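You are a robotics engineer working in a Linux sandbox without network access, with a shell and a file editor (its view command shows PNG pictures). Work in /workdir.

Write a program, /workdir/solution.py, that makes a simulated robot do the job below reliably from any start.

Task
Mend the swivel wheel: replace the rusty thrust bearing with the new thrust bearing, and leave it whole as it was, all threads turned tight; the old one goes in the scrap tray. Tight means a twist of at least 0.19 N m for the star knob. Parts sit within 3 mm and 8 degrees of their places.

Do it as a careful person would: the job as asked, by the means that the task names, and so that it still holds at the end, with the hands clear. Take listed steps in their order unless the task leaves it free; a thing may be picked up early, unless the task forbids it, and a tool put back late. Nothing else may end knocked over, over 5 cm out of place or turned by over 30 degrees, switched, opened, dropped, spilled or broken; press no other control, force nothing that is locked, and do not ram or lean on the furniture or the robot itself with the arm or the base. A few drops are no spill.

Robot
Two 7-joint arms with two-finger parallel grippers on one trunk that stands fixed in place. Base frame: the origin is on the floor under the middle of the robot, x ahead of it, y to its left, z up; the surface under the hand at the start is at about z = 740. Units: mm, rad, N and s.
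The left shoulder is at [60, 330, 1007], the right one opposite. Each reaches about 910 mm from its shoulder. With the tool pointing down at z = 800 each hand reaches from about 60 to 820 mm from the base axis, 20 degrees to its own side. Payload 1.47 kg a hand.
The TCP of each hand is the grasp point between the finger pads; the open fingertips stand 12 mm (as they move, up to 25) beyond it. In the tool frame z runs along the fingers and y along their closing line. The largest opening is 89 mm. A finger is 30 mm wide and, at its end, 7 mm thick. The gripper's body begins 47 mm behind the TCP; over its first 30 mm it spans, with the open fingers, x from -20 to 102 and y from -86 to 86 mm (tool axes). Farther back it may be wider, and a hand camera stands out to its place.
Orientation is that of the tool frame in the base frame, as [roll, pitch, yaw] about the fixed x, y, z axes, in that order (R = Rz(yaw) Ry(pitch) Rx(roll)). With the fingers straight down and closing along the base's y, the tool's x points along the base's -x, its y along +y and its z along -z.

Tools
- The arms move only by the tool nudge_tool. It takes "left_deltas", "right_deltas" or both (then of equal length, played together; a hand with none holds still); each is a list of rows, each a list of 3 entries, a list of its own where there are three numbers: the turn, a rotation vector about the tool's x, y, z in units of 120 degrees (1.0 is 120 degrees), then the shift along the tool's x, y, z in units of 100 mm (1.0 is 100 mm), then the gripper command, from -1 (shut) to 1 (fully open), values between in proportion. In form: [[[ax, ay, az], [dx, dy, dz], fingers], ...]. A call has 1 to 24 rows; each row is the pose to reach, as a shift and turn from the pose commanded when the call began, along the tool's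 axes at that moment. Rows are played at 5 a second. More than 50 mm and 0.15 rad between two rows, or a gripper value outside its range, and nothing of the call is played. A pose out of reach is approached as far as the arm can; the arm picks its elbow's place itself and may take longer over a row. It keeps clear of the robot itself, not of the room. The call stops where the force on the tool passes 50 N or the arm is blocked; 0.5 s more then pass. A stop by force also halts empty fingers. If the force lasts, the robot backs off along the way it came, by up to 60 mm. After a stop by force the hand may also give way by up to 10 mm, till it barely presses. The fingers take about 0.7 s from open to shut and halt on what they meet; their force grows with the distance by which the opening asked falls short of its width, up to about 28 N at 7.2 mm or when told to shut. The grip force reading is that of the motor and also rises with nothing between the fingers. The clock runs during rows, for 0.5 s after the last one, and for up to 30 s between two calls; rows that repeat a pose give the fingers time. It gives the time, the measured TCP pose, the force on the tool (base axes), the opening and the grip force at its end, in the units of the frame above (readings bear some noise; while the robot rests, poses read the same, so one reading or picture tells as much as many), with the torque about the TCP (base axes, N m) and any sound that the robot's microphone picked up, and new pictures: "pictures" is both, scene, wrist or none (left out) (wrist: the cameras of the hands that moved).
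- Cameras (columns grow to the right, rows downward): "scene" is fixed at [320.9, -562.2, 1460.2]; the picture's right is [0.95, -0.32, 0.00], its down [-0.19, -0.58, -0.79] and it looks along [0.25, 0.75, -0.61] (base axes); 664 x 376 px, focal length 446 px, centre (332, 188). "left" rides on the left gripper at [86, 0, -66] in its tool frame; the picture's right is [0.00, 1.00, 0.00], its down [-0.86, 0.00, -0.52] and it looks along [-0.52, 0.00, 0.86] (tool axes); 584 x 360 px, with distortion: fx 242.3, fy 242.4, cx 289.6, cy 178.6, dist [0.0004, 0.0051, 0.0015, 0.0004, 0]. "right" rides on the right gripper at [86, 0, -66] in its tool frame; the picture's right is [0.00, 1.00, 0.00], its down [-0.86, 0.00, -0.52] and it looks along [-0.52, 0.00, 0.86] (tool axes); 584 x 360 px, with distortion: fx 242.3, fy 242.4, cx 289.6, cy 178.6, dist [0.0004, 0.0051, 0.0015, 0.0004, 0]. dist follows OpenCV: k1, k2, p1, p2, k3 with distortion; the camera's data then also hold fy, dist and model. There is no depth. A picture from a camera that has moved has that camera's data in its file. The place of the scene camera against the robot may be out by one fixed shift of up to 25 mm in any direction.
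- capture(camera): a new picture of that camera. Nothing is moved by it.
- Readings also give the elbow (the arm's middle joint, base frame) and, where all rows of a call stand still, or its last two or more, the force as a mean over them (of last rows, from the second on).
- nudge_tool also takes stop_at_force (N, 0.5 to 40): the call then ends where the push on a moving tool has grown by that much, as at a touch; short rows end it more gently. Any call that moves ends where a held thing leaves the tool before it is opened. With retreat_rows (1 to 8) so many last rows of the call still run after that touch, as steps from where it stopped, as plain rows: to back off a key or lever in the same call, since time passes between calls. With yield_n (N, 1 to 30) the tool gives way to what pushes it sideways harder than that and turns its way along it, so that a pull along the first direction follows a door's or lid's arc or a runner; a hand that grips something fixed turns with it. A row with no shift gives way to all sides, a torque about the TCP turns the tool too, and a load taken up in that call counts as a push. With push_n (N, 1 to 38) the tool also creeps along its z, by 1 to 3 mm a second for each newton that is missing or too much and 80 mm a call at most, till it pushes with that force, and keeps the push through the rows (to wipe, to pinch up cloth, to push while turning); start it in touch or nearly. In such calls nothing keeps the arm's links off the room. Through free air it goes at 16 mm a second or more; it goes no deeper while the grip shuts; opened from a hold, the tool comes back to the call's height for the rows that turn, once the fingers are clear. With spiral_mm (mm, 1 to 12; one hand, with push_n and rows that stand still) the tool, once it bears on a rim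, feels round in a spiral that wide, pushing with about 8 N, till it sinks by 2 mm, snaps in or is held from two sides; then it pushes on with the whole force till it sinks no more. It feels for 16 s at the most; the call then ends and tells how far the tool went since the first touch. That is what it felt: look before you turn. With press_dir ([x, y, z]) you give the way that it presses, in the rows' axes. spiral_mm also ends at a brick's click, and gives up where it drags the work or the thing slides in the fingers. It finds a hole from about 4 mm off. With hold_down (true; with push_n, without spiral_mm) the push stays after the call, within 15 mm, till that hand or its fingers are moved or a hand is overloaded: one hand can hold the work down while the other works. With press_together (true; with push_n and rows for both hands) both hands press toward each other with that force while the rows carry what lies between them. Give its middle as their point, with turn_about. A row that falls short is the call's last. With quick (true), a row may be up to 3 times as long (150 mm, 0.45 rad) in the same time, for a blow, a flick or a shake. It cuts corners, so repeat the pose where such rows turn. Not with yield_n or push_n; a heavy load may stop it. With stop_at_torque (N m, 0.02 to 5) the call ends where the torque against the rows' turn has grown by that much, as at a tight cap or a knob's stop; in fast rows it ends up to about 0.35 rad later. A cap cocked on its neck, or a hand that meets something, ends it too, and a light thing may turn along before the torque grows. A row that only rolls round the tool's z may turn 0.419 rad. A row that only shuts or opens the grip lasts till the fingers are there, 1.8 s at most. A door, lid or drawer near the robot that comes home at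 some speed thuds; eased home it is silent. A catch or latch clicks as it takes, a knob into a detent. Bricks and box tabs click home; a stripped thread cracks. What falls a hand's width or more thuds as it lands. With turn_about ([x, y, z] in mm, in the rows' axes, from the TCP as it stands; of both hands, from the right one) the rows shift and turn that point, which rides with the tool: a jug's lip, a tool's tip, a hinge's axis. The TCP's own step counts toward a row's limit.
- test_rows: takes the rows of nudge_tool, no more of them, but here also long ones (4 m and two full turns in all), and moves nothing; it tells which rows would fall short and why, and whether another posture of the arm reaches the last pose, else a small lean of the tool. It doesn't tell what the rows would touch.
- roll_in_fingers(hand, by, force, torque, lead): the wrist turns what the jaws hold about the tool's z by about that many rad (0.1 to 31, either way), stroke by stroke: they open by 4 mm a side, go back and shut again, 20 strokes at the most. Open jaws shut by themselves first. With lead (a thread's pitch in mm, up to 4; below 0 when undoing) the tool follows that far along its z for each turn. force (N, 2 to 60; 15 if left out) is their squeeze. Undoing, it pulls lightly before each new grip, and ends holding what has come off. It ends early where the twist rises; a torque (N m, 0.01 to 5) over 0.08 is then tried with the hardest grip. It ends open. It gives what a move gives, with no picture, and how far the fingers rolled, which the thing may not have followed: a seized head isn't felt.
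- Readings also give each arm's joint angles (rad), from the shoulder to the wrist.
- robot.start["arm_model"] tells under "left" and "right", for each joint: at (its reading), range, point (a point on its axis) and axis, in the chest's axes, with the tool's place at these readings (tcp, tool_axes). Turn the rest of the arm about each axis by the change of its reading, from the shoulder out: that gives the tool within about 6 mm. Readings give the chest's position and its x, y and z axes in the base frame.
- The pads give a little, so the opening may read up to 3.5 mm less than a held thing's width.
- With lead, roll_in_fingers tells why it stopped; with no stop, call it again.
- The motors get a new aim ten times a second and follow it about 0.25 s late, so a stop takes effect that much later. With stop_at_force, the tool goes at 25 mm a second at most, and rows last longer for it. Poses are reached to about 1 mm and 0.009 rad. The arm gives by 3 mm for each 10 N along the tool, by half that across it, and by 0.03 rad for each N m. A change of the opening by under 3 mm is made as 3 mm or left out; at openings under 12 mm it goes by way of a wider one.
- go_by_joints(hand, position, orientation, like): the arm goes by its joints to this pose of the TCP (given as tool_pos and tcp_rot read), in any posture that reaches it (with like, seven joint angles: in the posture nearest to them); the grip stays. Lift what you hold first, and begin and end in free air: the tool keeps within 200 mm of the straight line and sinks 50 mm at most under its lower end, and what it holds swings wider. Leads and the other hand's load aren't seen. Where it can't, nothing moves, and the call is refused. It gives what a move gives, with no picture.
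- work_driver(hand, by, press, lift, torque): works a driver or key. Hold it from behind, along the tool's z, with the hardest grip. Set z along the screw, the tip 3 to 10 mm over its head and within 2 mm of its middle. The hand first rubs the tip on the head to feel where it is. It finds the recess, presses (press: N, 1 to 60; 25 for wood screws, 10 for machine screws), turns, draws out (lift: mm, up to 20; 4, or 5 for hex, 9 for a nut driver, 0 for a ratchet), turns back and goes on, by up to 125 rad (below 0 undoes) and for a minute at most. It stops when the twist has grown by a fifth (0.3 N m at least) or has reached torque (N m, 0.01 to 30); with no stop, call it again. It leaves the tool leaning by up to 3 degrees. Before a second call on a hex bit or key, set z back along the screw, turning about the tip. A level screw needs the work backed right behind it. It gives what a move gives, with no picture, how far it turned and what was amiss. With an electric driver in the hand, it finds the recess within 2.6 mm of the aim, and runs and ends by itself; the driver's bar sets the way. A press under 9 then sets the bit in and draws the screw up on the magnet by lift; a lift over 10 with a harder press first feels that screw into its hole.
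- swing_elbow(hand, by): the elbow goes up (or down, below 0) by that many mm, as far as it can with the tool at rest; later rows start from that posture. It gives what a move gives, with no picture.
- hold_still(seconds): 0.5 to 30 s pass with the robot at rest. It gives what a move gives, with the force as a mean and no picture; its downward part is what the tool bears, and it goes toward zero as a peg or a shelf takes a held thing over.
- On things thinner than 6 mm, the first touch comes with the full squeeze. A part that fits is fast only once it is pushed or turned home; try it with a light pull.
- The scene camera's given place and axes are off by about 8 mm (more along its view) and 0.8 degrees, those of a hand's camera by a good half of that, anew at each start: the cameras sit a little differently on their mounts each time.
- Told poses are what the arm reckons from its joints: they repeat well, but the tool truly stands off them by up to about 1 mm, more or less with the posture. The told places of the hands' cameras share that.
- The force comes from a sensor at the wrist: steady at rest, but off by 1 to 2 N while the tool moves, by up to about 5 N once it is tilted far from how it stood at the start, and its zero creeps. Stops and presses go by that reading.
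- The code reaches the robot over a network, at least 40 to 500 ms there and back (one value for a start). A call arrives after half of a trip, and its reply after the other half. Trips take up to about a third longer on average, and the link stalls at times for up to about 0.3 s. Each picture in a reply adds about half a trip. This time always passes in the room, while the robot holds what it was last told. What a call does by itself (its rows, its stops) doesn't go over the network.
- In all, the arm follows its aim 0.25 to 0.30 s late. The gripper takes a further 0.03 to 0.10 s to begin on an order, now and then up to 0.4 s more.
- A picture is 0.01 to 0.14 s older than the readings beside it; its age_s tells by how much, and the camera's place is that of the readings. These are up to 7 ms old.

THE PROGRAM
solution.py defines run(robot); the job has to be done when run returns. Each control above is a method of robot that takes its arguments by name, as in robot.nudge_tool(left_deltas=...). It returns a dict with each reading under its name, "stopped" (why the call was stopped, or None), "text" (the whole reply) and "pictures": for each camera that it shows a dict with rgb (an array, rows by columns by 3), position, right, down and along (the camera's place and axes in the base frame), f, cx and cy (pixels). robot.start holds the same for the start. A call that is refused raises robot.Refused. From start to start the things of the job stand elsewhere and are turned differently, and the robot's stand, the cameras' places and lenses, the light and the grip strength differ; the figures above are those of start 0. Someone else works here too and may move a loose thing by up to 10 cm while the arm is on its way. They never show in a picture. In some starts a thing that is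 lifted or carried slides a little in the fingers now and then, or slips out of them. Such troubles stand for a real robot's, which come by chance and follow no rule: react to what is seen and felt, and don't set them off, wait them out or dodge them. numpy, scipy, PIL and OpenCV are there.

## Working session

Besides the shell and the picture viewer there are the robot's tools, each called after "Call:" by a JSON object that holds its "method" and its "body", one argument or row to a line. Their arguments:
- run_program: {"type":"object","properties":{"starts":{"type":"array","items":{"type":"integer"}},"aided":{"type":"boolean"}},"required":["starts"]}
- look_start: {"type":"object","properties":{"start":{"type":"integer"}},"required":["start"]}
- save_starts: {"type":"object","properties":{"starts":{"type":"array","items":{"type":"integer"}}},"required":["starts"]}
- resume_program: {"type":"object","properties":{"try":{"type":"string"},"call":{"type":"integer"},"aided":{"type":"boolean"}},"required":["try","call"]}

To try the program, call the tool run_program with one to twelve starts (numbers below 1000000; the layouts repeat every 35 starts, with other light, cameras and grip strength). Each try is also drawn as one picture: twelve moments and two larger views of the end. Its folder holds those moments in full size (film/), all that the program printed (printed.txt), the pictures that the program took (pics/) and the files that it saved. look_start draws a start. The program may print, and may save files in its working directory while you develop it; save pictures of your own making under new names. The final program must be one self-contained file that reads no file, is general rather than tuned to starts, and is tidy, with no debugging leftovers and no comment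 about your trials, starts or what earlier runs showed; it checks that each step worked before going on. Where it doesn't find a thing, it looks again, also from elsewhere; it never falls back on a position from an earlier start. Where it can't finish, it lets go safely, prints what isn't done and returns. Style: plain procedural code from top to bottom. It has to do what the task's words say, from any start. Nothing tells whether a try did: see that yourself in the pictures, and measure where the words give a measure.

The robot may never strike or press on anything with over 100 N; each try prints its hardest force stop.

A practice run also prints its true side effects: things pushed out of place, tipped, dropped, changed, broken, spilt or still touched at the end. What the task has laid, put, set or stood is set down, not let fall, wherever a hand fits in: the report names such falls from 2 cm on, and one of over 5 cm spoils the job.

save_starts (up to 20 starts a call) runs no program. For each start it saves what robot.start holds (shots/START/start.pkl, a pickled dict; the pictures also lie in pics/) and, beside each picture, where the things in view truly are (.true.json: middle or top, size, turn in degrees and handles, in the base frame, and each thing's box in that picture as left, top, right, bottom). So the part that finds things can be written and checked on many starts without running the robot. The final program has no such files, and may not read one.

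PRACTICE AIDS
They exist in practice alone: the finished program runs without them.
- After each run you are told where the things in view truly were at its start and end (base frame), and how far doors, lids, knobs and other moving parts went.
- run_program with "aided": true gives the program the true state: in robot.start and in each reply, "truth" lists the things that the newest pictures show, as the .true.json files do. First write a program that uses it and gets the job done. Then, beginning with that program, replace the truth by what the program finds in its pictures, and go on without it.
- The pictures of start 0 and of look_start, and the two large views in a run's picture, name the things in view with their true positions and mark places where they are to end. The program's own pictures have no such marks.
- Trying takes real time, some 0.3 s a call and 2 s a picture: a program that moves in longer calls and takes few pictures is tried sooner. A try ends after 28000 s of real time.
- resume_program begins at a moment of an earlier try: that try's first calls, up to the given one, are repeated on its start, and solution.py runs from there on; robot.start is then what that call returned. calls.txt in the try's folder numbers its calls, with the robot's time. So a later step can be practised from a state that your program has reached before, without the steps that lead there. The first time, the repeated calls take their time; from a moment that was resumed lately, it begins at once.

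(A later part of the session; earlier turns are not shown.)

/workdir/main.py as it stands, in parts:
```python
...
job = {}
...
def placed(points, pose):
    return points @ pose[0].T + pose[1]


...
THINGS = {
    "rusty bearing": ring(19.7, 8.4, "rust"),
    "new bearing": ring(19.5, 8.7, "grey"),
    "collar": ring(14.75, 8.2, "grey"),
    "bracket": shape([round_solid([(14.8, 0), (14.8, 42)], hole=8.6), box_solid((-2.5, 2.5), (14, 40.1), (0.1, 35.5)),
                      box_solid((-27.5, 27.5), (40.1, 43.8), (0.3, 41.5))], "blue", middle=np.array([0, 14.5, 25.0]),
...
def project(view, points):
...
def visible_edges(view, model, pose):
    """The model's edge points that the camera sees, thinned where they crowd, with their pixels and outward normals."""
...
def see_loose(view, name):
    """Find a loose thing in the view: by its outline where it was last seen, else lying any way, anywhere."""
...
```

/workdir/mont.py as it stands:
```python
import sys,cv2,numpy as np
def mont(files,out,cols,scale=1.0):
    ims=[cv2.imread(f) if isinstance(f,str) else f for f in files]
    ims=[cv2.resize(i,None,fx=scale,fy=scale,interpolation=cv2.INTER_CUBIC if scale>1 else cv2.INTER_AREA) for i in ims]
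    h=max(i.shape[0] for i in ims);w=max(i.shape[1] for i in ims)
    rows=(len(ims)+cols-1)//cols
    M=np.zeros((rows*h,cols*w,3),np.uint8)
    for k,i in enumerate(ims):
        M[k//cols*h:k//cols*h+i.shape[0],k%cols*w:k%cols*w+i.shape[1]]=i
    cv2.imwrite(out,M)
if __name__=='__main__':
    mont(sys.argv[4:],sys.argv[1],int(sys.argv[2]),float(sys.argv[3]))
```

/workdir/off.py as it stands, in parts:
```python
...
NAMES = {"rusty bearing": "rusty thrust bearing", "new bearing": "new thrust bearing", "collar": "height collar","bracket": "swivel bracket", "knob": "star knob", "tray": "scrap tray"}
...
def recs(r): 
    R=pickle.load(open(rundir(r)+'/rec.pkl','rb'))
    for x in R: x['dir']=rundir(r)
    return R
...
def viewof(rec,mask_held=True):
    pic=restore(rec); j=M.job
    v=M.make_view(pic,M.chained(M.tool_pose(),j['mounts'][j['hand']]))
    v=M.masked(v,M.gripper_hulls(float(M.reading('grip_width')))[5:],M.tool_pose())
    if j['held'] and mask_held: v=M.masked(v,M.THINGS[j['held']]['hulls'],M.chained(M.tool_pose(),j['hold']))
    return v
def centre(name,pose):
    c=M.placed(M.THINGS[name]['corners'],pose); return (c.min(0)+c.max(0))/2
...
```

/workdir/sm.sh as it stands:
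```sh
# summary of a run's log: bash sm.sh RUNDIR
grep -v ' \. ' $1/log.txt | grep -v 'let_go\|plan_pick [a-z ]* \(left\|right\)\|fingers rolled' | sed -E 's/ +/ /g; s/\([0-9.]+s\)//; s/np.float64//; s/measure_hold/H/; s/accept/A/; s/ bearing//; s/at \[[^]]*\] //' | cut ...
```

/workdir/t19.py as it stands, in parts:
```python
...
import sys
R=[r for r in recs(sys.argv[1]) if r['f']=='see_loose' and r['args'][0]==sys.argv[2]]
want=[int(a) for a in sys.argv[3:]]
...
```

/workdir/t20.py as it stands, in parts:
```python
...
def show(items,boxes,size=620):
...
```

View /workdir/v/a.png

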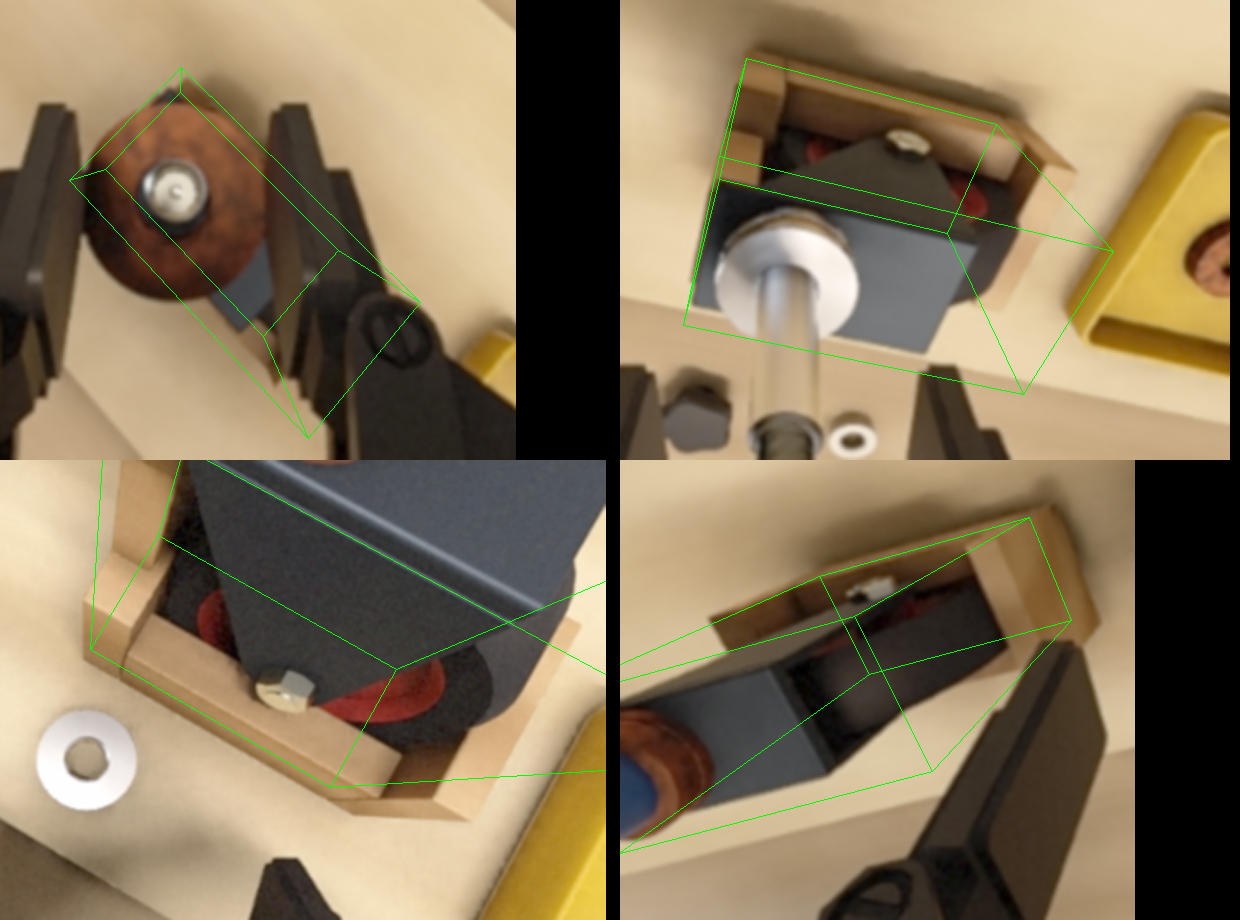

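```bash
cd /workdir && cat > t21.py <<'E'
from t20 import *
L=M.lattice
B=[L((-24,24),(-52,25),(-6,0)),L((-30,30),(-101,-91),(-113,-60)),L((-30,30),(-72,8),(-113,-78)),L((-16,16),(-90,-40),(-63,-13)),L((-30,30),(10,26),(-113,-60))]
c=[r for r in recs('018_start113') if r['args'][:1]==['new bearing']][0]['pic'][0]
show([('018_start120',68),('018_start120',130),('018_start113',c),('018_start120',19)],B)
E
python t21.py
```

```text
(no output)
```

View /workdir/v/a.png

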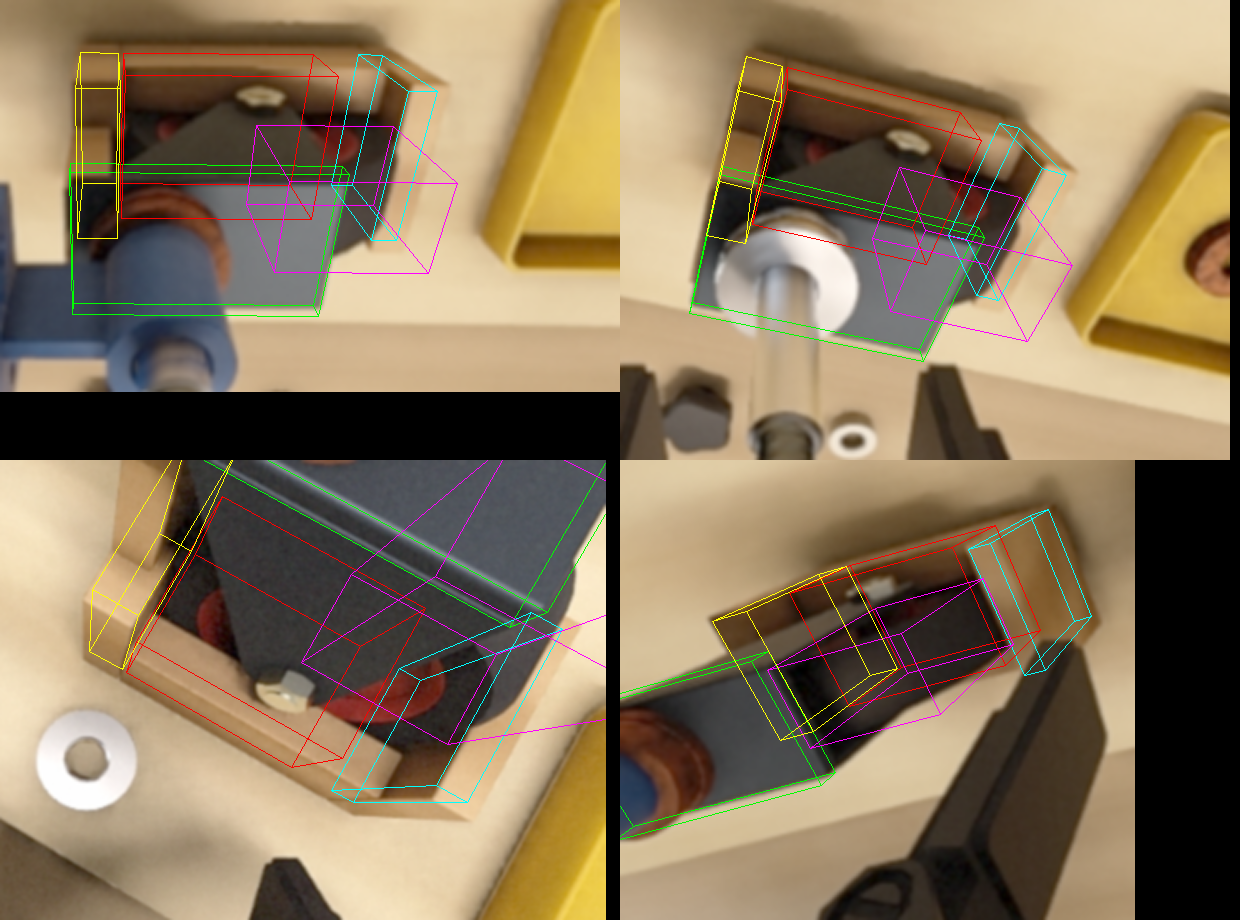

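```bash
cd /workdir
python - <<'E'
import re,glob,numpy as np
T=[];F=[]
for f in glob.glob('runs/01[678]_*/log.txt'):
    L=open(f).read().split('\n')
    for i,l in enumerate(L):
        m=re.search(r'= accept ([a-z ]+) (True|False) share ([\d.]+) col ([\d.]+)',l)
        if not m: continue
        src=L[i-1] if m[2]=='True' else l
        e=re.search(r'ERR \[([^\]]*)\]',src)
        if not e: continue
        e=np.abs(np.array(e[1].split(),float)).max()
        (T if e<6 else F).append((float(m[3]),float(m[4]),m[1][:5],m[2][0],round(e),f[5:-8].replace('_start','/'),l.split()[0]))
print(len(T),len(F))
print('true, low'); print(*[t for t in sorted(T) if t[0]<0.5],sep='\n')
print('false, high'); print(*[t for t in sorted(F)[::-1] if t[0]>0.36 and t[1]>0.2][:32],sep='\n')
E
bash sm.sh runs/017_start23 150 | grep -A22 "INJECTED" | cut -c1-140 | head -8;  bash sm.sh runs/017_start23 150 | grep -B6 -A14 -m1 "no room"
```

```text
277 394
true, low
(0.24, 0.86, 'colla', 'F', 4, '018/104', '335')
(0.29, 0.63, 'knob', 'F', 5, '018/104', '118')
(0.34, 0.94, 'knob', 'F', 6, '018/104', '94')
(0.35, 0.46, 'brack', 'F', 4, '017/44', '75')
(0.38, 0.84, 'knob', 'T', 5, '018/104', '80')
(0.38, 0.93, 'knob', 'T', 4, '018/104', '92')
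(0.39, 0.77, 'colla', 'T', 4, '018/104', '406')
(0.41, 0.47, 'colla', 'F', 4, '018/104', '323')
(0.45, 0.69, 'tray', 'T', 4, '018/101', '109')
(0.46, 0.49, 'tray', 'T', 4, '018/101', '107')
(0.46, 0.61, 'tray', 'T', 5, '017/48', '97')
(0.46, 0.66, 'knob', 'T', 3, '018/104', '421')
(0.48, 0.73, 'knob', 'T', 4, '018/104', '76')
(0.48, 0.87, 'knob', 'T', 3, '018/104', '188')
(0.49, 0.18, 'knob', 'F', 3, '016/23', '92')
false, high
(0.91, 0.74, 'brack', 'T', 8, '016/45', '80')
(0.88, 0.39, 'brack', 'T', 8, '018/110', '141')
(0.86, 0.35, 'brack', 'T', 7, '017/45', '100')
(0.85, 0.83, 'knob', 'T', 12, '016/23', '74')
(0.83, 0.63, 'knob', 'T', 12, '017/23', '280')
(0.83, 0.6, 'knob', 'T', 13, '017/23', '260')
(0.83, 0.52, 'knob', 'T', 13, '017/23', '254')
(0.82, 0.34, 'brack', 'T', 8, '018/116', '152')
(0.71, 0.88, 'colla', 'T', 558, '016/47', '285')
(0.68, 0.84, 'knob', 'T', 12, '017/23', '93')
(0.65, 0.87, 'knob', 'T', 18, '017/23', '77')
(0.64, 0.86, 'knob', 'T', 16, '017/23', '89')
(0.62, 0.89, 'knob', 'T', 17, '017/23', '237')
(0.62, 0.87, 'colla', 'T', 392, '016/47', '123')
(0.62, 0.59, 'colla', 'T', 389, '016/47', '145')
(0.6, 0.85, 'knob', 'T', 7, '018/104', '412')
(0.6, 0.24, 'new b', 'F', 832, '017/48', '276')
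(0.59, 0.87, 'new b', 'T', 405, '017/44', '21')
(0.58, 0.78, 'colla', 'T', 390, '016/47', '153')
(0.58, 0.61, 'colla', 'T', 460, '016/47', '171')
(0.58, 0.43, 'colla', 'T', 374, '016/47', '143')
(0.57, 0.83, 'knob', 'T', 12, '017/23', '233')
(0.57, 0.78, 'knob', 'T', 13, '017/23', '101')
(0.57, 0.7, 'new b', 'T', 756, '017/48', '1399')
(0.55, 0.85, 'colla', 'T', 392, '016/47', '113')
(0.55, 0.62, 'knob', 'T', 185, '018/104', '408')
(0.54, 0.68, 'new b', 'T', 756, '017/48', '537')
(0.53, 0.99, 'knob', 'T', 15, '017/23', '73')
(0.53, 0.48, 'brack', 'T', 9, '017/45', '80')
(0.5, 0.53, 'colla', 'T', 381, '016/47', '108')
(0.48, 0.98, 'knob', 'T', 16, '017/23', '95')
(0.48, 0.51, 'knob', 'T', 135, '016/21', '175')
 35 232.8 INJECTED DROP knob 0
 36 235.4 TEXT right joints allow a turn about the tool's z of: [6.109, -0.175] | heard: thud
 37 236.8 !! put the knob slipped out of the fingers
 37 236.8 back_off 
 39 239.8 find ('knob',)
 41 242.9 = A knob False share 0.00 col 0.03 tilt 0 ERR [-179.6 -141.4 179.4] ttilt 180 
 44 247.1 = A knob False share 0.34 col 0.29 tilt 56 ERR [-186.9 -315.5 7.7] ttilt 180 
 44 247.1 = A knob False share 0.25 col 0.29 tilt 56 ERR [-306.8 -78.9 -4.3] ttilt 180 
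 66 291.3 = A knob False share 0.20 col 0.34 tilt 180 ERR [-214.5 -405.3 1.4] ttilt 180 
 66 291.3 = A knob False share 0.16 col 0.73 tilt 56 ERR [-140.9 -399.1 9.7] ttilt 180 
 66 291.3 = A knob False share 0.13 col 0.22 tilt 56 ERR [-145. -327.3 7.7] ttilt 180 
 73 304.4 = note knob tilt 56 ERR [-15.4 -3.5 7.7] ttilt 180 [0.16, 0.2, 0.13, 0.53] 
 73 304.4 = A knob True share 0.53 col 0.99 
 73 304.4 pick ('knob', 'table')
 73 304.4 !! plan_pick there is no room to take the knob
 73 304.4 !! pick there is no room to take the knob
 73 304.4 back_off 
 75 307.9 find ('knob',)
 77 310.5 = note knob tilt 90 ERR [-18.4 -2.4 9.4] ttilt 180 [0.65, 0.31] 
 77 310.5 = A knob True share 0.65 col 0.87 
 77 310.5 pick ('knob', 'table')
 78 313.6 TEXT right hand out of reach, approached as far as the arm can: row 5 (row 5: the arm is stretched; short by 3.0 mm and 0.087 rad) | right j
 79 314.5 TEXT right hand out of reach, approached as far as the arm can: row 1 (row 1: the arm is stretched; short by 3.0 mm and 0.07 rad) | right jo
 80 315.6 TEXT right hand out of reach, approached as far as the arm can: row 1 (row 1: the arm is stretched; short by 3.0 mm and 0.087 rad) | right j
 81 316.5 TEXT right hand out of reach, approached as far as the arm can: row 1 (row 1: the arm is stretched; short by 3.0 mm and 0.087 rad) | right j
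 82 317.4 TEXT right hand out of reach, approached as far as the arm can: row 1 (row 1: the arm is stretched; short by 3.0 mm and 0.07 rad) | right jo
 83 318.3 TEXT right hand out of reach, approached as far as the arm can: row 1 (row 1: the arm is stretched; short by 3.0 mm and 0.087 rad) | right j
 84 319.3 TEXT right hand out of reach, approached as far as the arm can: row 1 (row 1: the arm is stretched; short by 3.0 mm and 0.087 rad) | right j
 85 320.2 TEXT right hand out of reach, approached as far as the arm can: row 1 (row 1: the arm is stretched; short by 3.0 mm and 0.087 rad) | right j
```

```bash
cd /workdir && cat > t22.py <<'E'
"""draw what see_loose finds: t22.py run:call:name ..."""
from off import *
import sys
ims=[]
sk=M.seek; S=[]
def seek(*a): r=sk(*a); S.append(round(r[1],2)); return r
M.seek=seek
for a in sys.argv[1:]:
    run,call,n=a.split(':'); run=run.replace('/','_start')
    r=[r for r in recs(run) if r['f']=='see_loose' and r['args'][0].startswith(n) and r['pic'][0]==int(call)][0]
    v=viewof(r); n=r['args'][0]; t=r['truth'].get(NAMES[n]); S.clear()
    ok=M.see_loose(v,n)
    p=M.job['places'].get(n) or (np.eye(3),np.array(t['centre'],float))
    px=M.project(v,M.placed(M.THINGS[n]['middle'],p)); x0,y0=np.clip(px-70,0,[584-140,360-140]).astype(int)
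    im=(255*(v['rgb'][y0:y0+140,x0:x0+140,::-1]/255)**0.6).astype(np.uint8); im=cv2.resize(im,None,fx=2.2,fy=2.2,interpolation=cv2.INTER_CUBIC)
    for u,w in M.visible_edges(v,M.THINGS[n],p)[1]: cv2.circle(im,(int((u-x0+.5)*2.2),int((w-y0+.5)*2.2)),1,(0,255,0),-1)
    cv2.putText(im,f"{a} {ok}",(3,14),0,0.45,(255,255,255)); ims.append(im)
    print(a,ok,S,centre(n,p),'tilt',round(np.degrees(np.arccos(np.clip(p[0][2,2],-1,1)))),t and (t['centre'],t['tilt']),'dist',round(np.linalg.norm(v['camera'][1]-p[1])))
while len(ims)%4: ims.append(np.zeros_like(ims[0]))
cv2.imwrite('v/a.png',np.vstack([np.hstack(ims[i:i+4]) for i in range(0,len(ims),4)]))
E
python t22.py 016/47:285:col 016/47:123:col 016/47:145:col 017/44:21:new 017/48:537:new 018/104:408:knob 016/21:175:knob 017/23:280:knob 017/23:77:knob 018/104:335:col 018/104:323:col 017/44:75:bra
```

```text
016/47:285:col True [0.56, 0.16, 0.71] [ 237.8 -407.5  755.7] tilt 90 ([625.0, 150.0, 925.0], 0) dist 221
016/47:123:col True [0.62, 0.3] [233.5 -96.3 756.1] tilt 90 ([625.0, 150.0, 925.0], 0) dist 340
016/47:145:col True [0.1, 0.62, 0.17, 0.37] [235.7 460.8 756. ] tilt 90 ([625.0, 150.0, 925.0], 0) dist 118
017/44:21:new True [0.59, 0.54, 0.12] [ 287.7 -126.5  761.9] tilt 90 ([693.0, 37.0, 758.0], 0) dist 190
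017/48:537:new True [0.26, 0.54] [576.7 700.6 761.5] tilt 90 ([55.0, 519.0, 6.0], 0) dist 322
018/104:408:knob True [0.32, 0.55, 0.45, 0.19] [531.4 -84.3 767.4] tilt 180 ([381.0, 101.0, 762.0], 90) dist 308
016/21:175:knob True [0.35, 0.48, 0.17] [576.9 -23.5 765.9] tilt 0 ([442.0, 102.0, 753.0], 0) dist 251
017/23:280:knob True [0.83, 0.35, 0.4] [754.2  92.9 752.5] tilt 0 ([754.0, 91.0, 765.0], 180) dist 244
017/23:77:knob True [0.65, 0.31] [735.6  88.6 774.4] tilt 90 ([754.0, 91.0, 765.0], 180) dist 205Traceback (most recent call last):
  File "/workdir/t22.py", line 10, in <module>
    r=[r for r in recs(run) if r['f']=='see_loose' and r['args'][0].startswith(n) and r['pic'][0]==int(call)][0]
      ~~~~~~~~~~~~~~~~~~~~~~~~~~~~~~~~~~~~~~~~~~~~~~~~~~~~~~~~~~~~~~~~~~~~~~~~~~~~~~~~~~~~~~~~~~~~~~~~~~~~~~~^^^
IndexError: list index out of range
```

View /workdir/v/a.png

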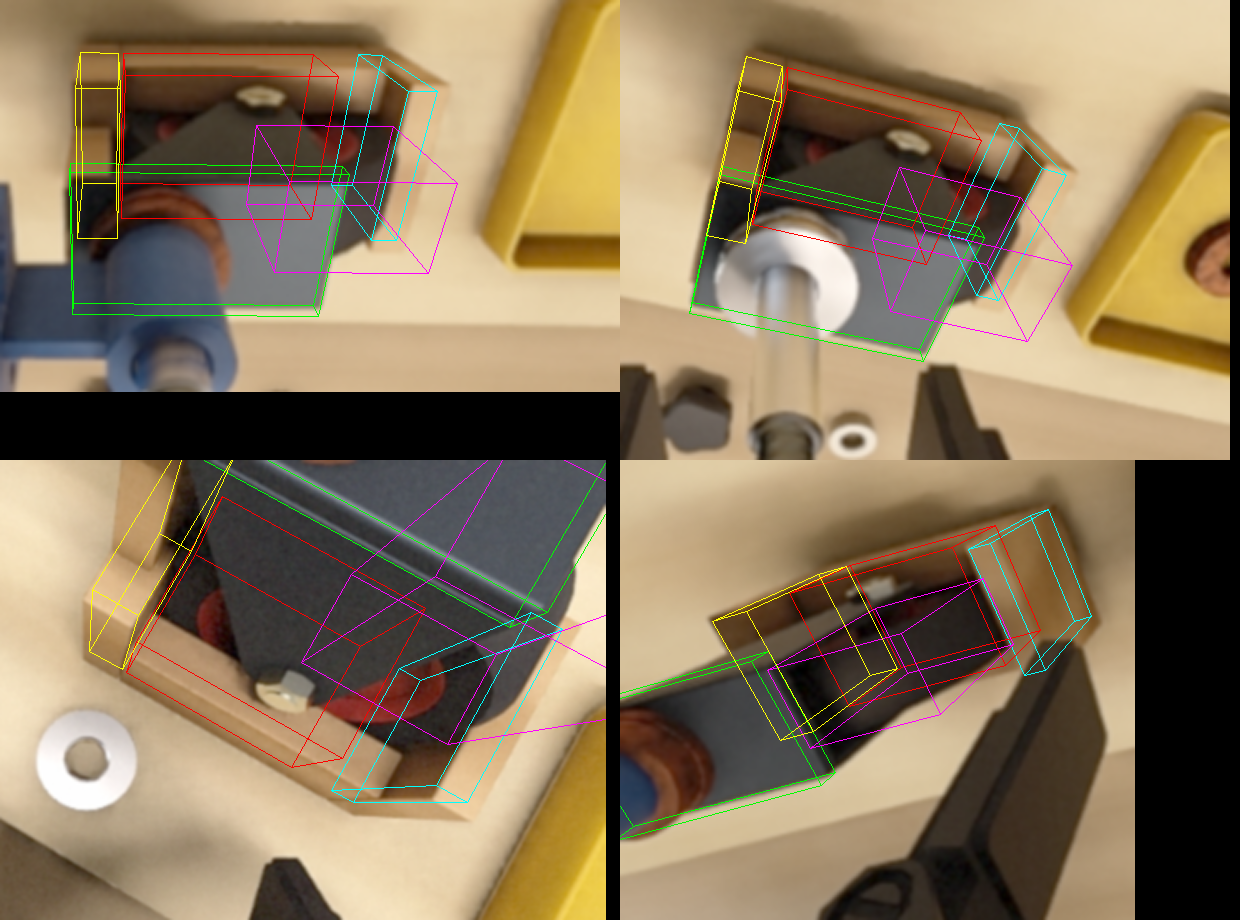

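```bash
cd /workdir && python t22.py 016/47:285:col 016/47:123:col 017/44:21:new 017/48:537:new 018/104:408:knob 016/21:175:knob 017/23:280:knob 017/44:75:bra | cut -c1-130; bash sm.sh runs/018_start104 135 | grep -v "A [a-z]* True" | awk '$1>=318 && $1<=412' | cut -c1-120 | head -40
```

```text
016/47:285:col True [0.56, 0.16, 0.71] [ 237.8 -407.5  755.7] tilt 90 ([625.0, 150.0, 925.0], 0) dist 221
016/47:123:col True [0.62, 0.3] [233.5 -96.3 756.1] tilt 90 ([625.0, 150.0, 925.0], 0) dist 340
017/44:21:new True [0.59, 0.54, 0.12] [ 287.7 -126.5  761.9] tilt 90 ([693.0, 37.0, 758.0], 0) dist 190
017/48:537:new True [0.26, 0.54] [576.7 700.6 761.5] tilt 90 ([55.0, 519.0, 6.0], 0) dist 322
018/104:408:knob True [0.32, 0.55, 0.45, 0.19] [531.4 -84.3 767.4] tilt 180 ([381.0, 101.0, 762.0], 90) dist 308
016/21:175:knob True [0.35, 0.48, 0.17] [576.9 -23.5 765.9] tilt 0 ([442.0, 102.0, 753.0], 0) dist 251
017/23:280:knob True [0.83, 0.35, 0.4] [754.2  92.9 752.5] tilt 0 ([754.0, 91.0, 765.0], 180) dist 244
320 787.1 = note collar tilt 0 ERR [-1.6 -1.5 1.3] ttilt 1 [] 
323 792.4 = A collar False share 0.41 col 0.47 tilt 0 ERR [ 4. -1.8 2.2] ttilt 1 
323 792.4 = note collar tilt 90 ERR [-118.9 26.1 -168. ] ttilt 1 [0.44, 0.0, 0.23, 0.35] 
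323 792.4 pick ('collar', 'stem')
329 801.5 = A collar False share 0.33 col 0.32 tilt 0 ERR [-208.1 -41. -177.5] ttilt 1 
329 801.5 = A collar False share 0.13 col 0.00 tilt 90 ERR [-120.3 40.8 -167.9] ttilt 1 
329 801.5 find ('collar',)
335 810.6 = A collar False share 0.24 col 0.86 tilt 0 ERR [ 3.5 -1.4 2.3] ttilt 1 
339 822.1 calibrate right
345 829.6 = calibrate [ 86.4 -5.5 -62.4] 
370 886.1 = A collar False share 0.22 col 0.04 tilt 90 ERR [-175.7 -23.4 -168. ] ttilt 1 
391 936.2 TEXT left hand out of reach, approached as far as the arm can: row 7 (row 7: the arm is stretched; short by 6.
397 945.7 !! find the collar isn't to be seen
397 945.7 !! pick the collar isn't to be seen
397 945.7 back_off 
399 949.6 find ('collar',)
404 956.9 = A collar False share 0.39 col 0.02 tilt 90 ERR [-115.9 263.4 -156. ] ttilt 1 
404 956.9 = A collar False share 0.33 col 0.07 tilt 90 ERR [-116.5 150. -155.7] ttilt 1 
406 960.9 = note collar tilt 0 ERR [ 3.5 -1.1 2.3] ttilt 1 [0.33, 0.39, 0.39, 0.4] 
406 960.9 transfer ('knob', 'stem')
406 960.9 pick ('knob', 'stem')
408 965.5 = note knob tilt 180 ERR [ 150.4 -185.3 5.4] ttilt 90 [0.32, 0.55, 0.45, 0.19] 
408 965.5 !! plan_pick there is no room to take the knob
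408 965.5 !! pick there is no room to take the knob
408 965.5 back_off 
410 970.3 find ('knob',)
412 973.8 = note knob tilt 56 ERR [ 7.3 -4.7 1.7] ttilt 90 [0.6, 0.19, 0.27] 
412 973.8 pick ('knob', 'stem')Traceback (most recent call last):
  File "/workdir/t22.py", line 10, in <module>
    r=[r for r in recs(run) if r['f']=='see_loose' and r['args'][0].startswith(n) and r['pic'][0]==int(call)][0]
      ~~~~~~~~~~~~~~~~~~~~~~~~~~~~~~~~~~~~~~~~~~~~~~~~~~~~~~~~~~~~~~~~~~~~~~~~~~~~~~~~~~~~~~~~~~~~~~~~~~~~~~~^^^
IndexError: list index out of range
```

View /workdir/v/a.png

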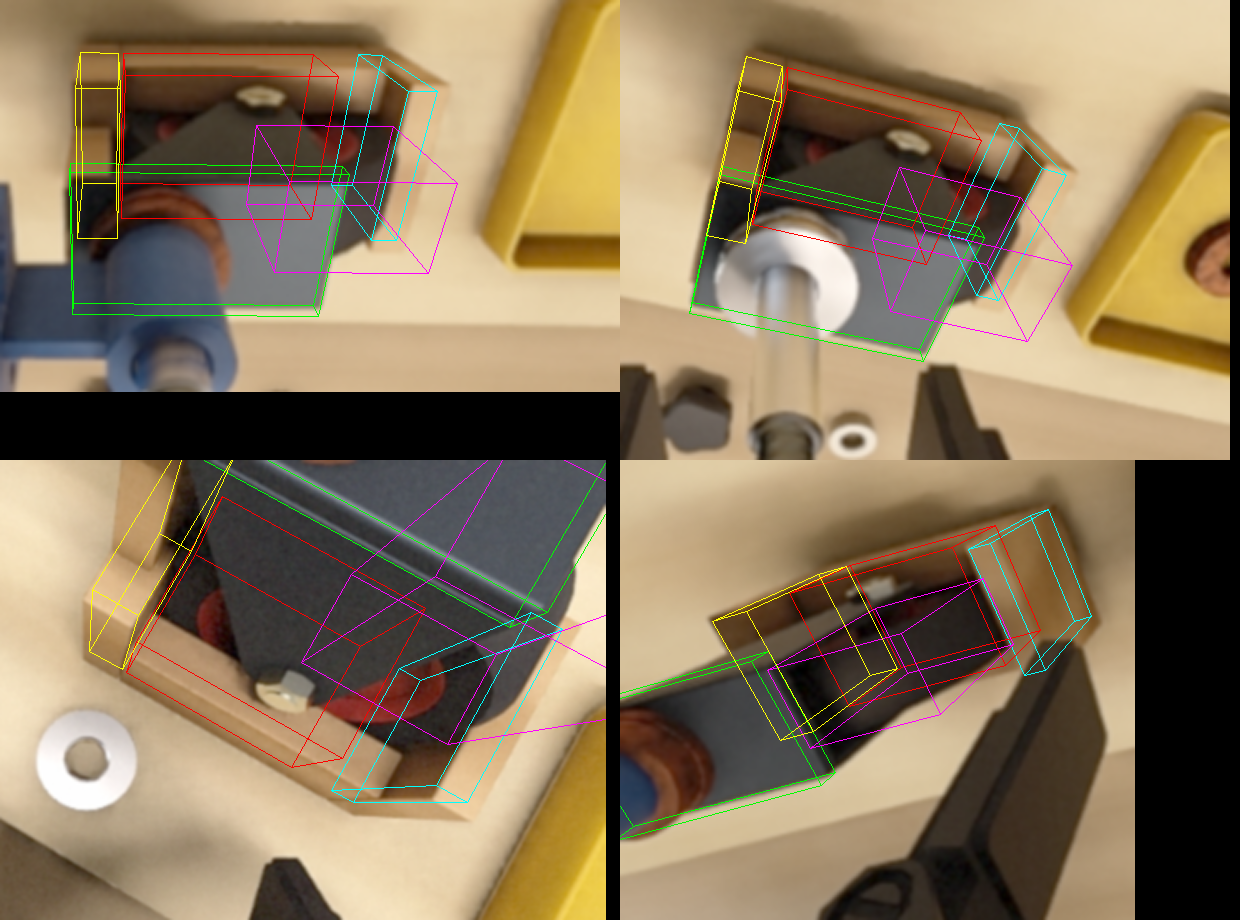

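```bash
cd /workdir && sed -i "s/r\['f'\]=='see_loose' and/r['f']!='measure_hold' and/; s/ok=M.see_loose(v,n)/ok=getattr(M,r['f'])(v,n)/; s/p=M.job\['places'\].get(n) or (np.eye(3),np.array(t\['centre'\],float))/p=M.job['places'].get(n) if ok else truepose(r,n)/" t22.py && rm v/a.png && python t22.py 016/47:285:col 016/47:123:col 017/44:21:new 017/48:537:new 018/104:408:knob 016/21:175:knob 017/23:280:knob 017/44:75:bra 018/104:323:col 018/104:335:col 018/104:406:col 018/104:195:col | cut -c1-130 | tail -5
```

```text
017/44:75:bra False [0.17, 0.35] [675. -32. 942.] tilt 0 ([675.0, -32.0, 942.0], 11) dist 169
018/104:323:col False [0.41, 0.44] [571. 100. 925.] tilt 0 ([571.0, 100.0, 925.0], 1) dist 163
018/104:335:col False [0.24, 0.26] [571. 100. 925.] tilt 0 ([571.0, 100.0, 925.0], 1) dist 204
018/104:406:col True [0.39, 0.4] [574.5  98.9 927.3] tilt 0 ([571.0, 100.0, 925.0], 1) dist 202
018/104:195:col True [0.8, 0.82] [574.1  98.  927.4] tilt 0 ([575.0, 100.0, 925.0], 0) dist 169
```

View /workdir/v/a.png

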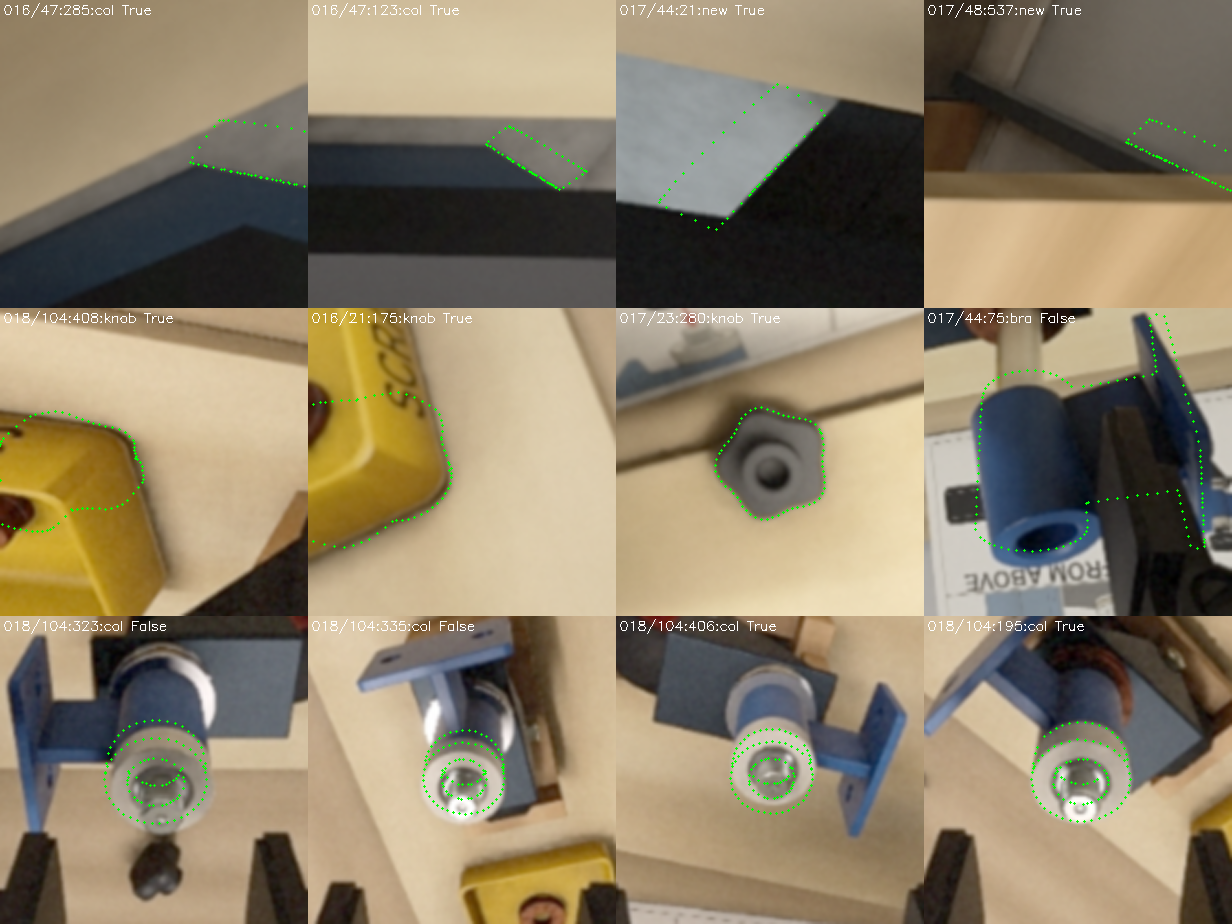

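```bash
cd /workdir
python - <<'E'
from off import *
for d in sorted(glob.glob('runs/01[678]_*')):
    R=recs(d[5:]); 
    t0=[r['truth']['rusty thrust bearing']['centre'] for r in R if 'rusty thrust bearing' in r['truth']][0]
    out=[]
    for r in R:
        for n in ('height collar','star knob','new thrust bearing'):
            t=r['truth'].get(n)
            if t and abs(t['centre'][0]-t0[0])<9 and abs(t['centre'][1]-t0[1])<9 and t['centre'][2] in (925,945,871):
                e=(int(t['centre'][0]-t0[0]),int(t['centre'][1]-t0[1]))
                if max(map(abs,e))>=2: out.append((r['pic'][0],n[:4],e))
    if out: print(d[5:],out[:3],len(out))
E
sed -n "/put ('collar', 'stem')/,+16p" runs/018_start104/log.txt | sed -E 's/ +/ /g; s/q \[[^]]*\]//' | cut -c1-150 | head -18;  sed -n "/put ('knob', 'stem')/,\$p" runs/018_start104/log.txt | grep -v ' \. ' | sed -E 's/ +/ /g; s/q \[[^]]*\]//' | cut -c1-170 | head -30
```

```text
018_start101 [(226, 'heig', (-2, 0))] 1
018_start104 [(323, 'heig', (-4, 0)), (323, 'new ', (-3, 0)), (323, 'heig', (-4, 0))] 54
310 754.7 put ('collar', 'stem')
311 757.5 . l 9 [535.6 77.3 983.4 y180 l-0.01] w 30.0 F [-0.3 0.1 0.4]  Tz -0.04 
312 758.7 . l 2 [573.9 98.2 983.8 y180 l-0.01] w 30.0 F [ 0.1 -0.1 -0.1]  Tz -0.04 
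313 759.7 . l 1 [574.4 98.8 983.8 y180 l-0.01] w 30.0 F [-0.1 0.4 -0.1]  Tz -0.05 
314 760.6 . l 1 {'pictures': 'wrist'} [574.3 98.7 983.8 y180 l-0.01] w 30.0 F [-0.1 0.4 -0.2]  Tz -0.05 
314 760.6 = measure_hold collar [0.65, 0.65, 0.65] mid [-0. -0. 20.9] up -0.01 at [574.5 98.7 962.9] tilt 0 ERR [-1.5 -2.3 0.9] ttilt 0 (0.1s)
315 761.9 . l 1 [574.3 98.4 980.2 y180 l-0.01] w 30.0 F [-0.1 0.4 0.3]  Tz -0.04 
316 763.0 . l 1 [574.6 98.9 975.5 y180 l-0.01] w 30.0 F [0. 0.4 0.7]  Tz -0.03 
317 765.3 . l 8 {'stop_at_force': 3} [573.8 98.1 964.0 y180 l-0.01] w 30.0 F [-0.2 -0.1 0.1]  Tz -0.05 
318 768.2 . l 9 {'stop_at_force': 10} [574.4 98.3 957.6 y180 l-0.01] w 30.0 F [-0.2 0.6 -0.1]  Tz -0.05 STOP stopped in row 9 (left hand): the force o
319 786.1 . l 1 {'push_n': 6, 'spiral_mm': 4, 'press_dir': [-0.008999878500492074, 0.0005926295527924885, 0.9999593246613532]} [569.1 98.7 947.2 y179 
320 787.1 . l 1 {'stop_at_force': 8} [569.2 98.5 947.2 y180 l-0.01] w 30.0 F [1.8 0.2 5.6]  Tz -0.07 
320 787.1 let_go 
320 787.1 = note collar at [569.4 98.5 926.3] tilt 0 ERR [-1.6 -1.5 1.3] ttilt 1 [] (0.0s)
321 788.7 . l 1 [569.2 98.4 947.1 y180 l-0.01] w 44.0 F [0. 0.4 0.2]  Tz -0.06 
322 791.5 . l 10 {'stop_at_force': 10} [567.0 99.4 987.7 y180 l-0.01] w 44.0 F [-0.1 -0.1 0.1]  Tz -0.06 
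323 792.4 . l 1 {'pictures': 'wrist'} [567.1 99.6 987.6 y180 l-0.01] w 44.0 F [-0.1 0.1 0. ]  Tz -0.05 
426 1003.9 put ('knob', 'stem')
430 1011.7 = measure_hold knob [0.9, 0.79, 0.74] mid [ 3.3 0.1 15.6] up 0.62 at [390.8 99.3 801.6] tilt 3 ERR [-2.2 -2.7 1.6] ttilt 4 (0.8s)
433 1018.6 let_go 
433 1018.6 = note knob at [389.1 99.3 755.8] tilt 4 ERR [-2.9 -2.7 1.8] ttilt 4 [] (0.0s)
436 1023.5 = note knob at [389.1 100.1 755.6] tilt 4 ERR [-2.9 -1.9 2.6] ttilt 0 [0.77] (0.0s)
436 1023.5 pick ('knob', 'stem')
436 1023.5 = plan_pick knob left [391.5 99.8 775.9 y59 l0.00] w 45.9 (0.7s)
438 1027.7 = note knob at [390.9 100.8 755.5] tilt 4 ERR [-1.1 -1.2 2.5] ttilt 0 [0.79] (0.0s)
438 1027.7 = plan_pick knob left [393.0 100.8 775.8 y62 l0.00] w 45.9 (0.7s)
443 1038.0 = measure_hold knob [0.69, 0.76, 0.77] mid [-0.1 0.9 14.4] up 0.01 at [391.2 101.2 795. ] tilt 4 ERR [-1.8 0.2 1. ] ttilt 1 (0.8s)
443 1038.0 put ('knob', 'stem')
449 1051.1 = measure_hold knob [0.74, 0.72, 0.66] mid [-0.1 1.1 14.4] up 0.01 at [575.3 97. 973.2] tilt 4 ERR [ 0.3 -3. 2.2] ttilt 1 (0.7s)
452 1056.5 start_thread 
460 1072.7 = start_thread True (0.0s)
460 1072.7 let_go 
460 1072.7 = note knob at [574.1 100.9 957.2] tilt 4 ERR [0.1 0.9 1.2] ttilt 0 [] (0.0s)
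463 1077.6 = note knob at [574.3 100.1 957.2] tilt 0 ERR [-0.7 0.1 2.2] ttilt 0 [0.13, 0.8] (0.0s)
463 1077.6 = accept knob True share 0.80 col 0.86 (0.0s)
463 1077.6 tighten 
463 1077.6 transfer ('knob', 'stem')
467 1147.4 TEXT fingers rolled: 16.93 | strokes: 6
469 1211.0 TEXT fingers rolled: 15.359 | strokes: 6
471 1247.8 TEXT fingers rolled: 4.52 | strokes: 4 | stopped: the twist at the wrist rose to the torque asked for
471 1247.8 feels_tight 
476 1255.1 = feels_tight True (0.0s)
478 1257.9 = note knob at [575.1 98.1 947.2] tilt 0 ERR [ 0.1 -1.9 2.2] ttilt 0 [0.79, 0.78] (0.0s)
478 1257.9 = accept knob True share 0.79 col 0.85 (0.0s)
478 1257.9 withdraw 
```

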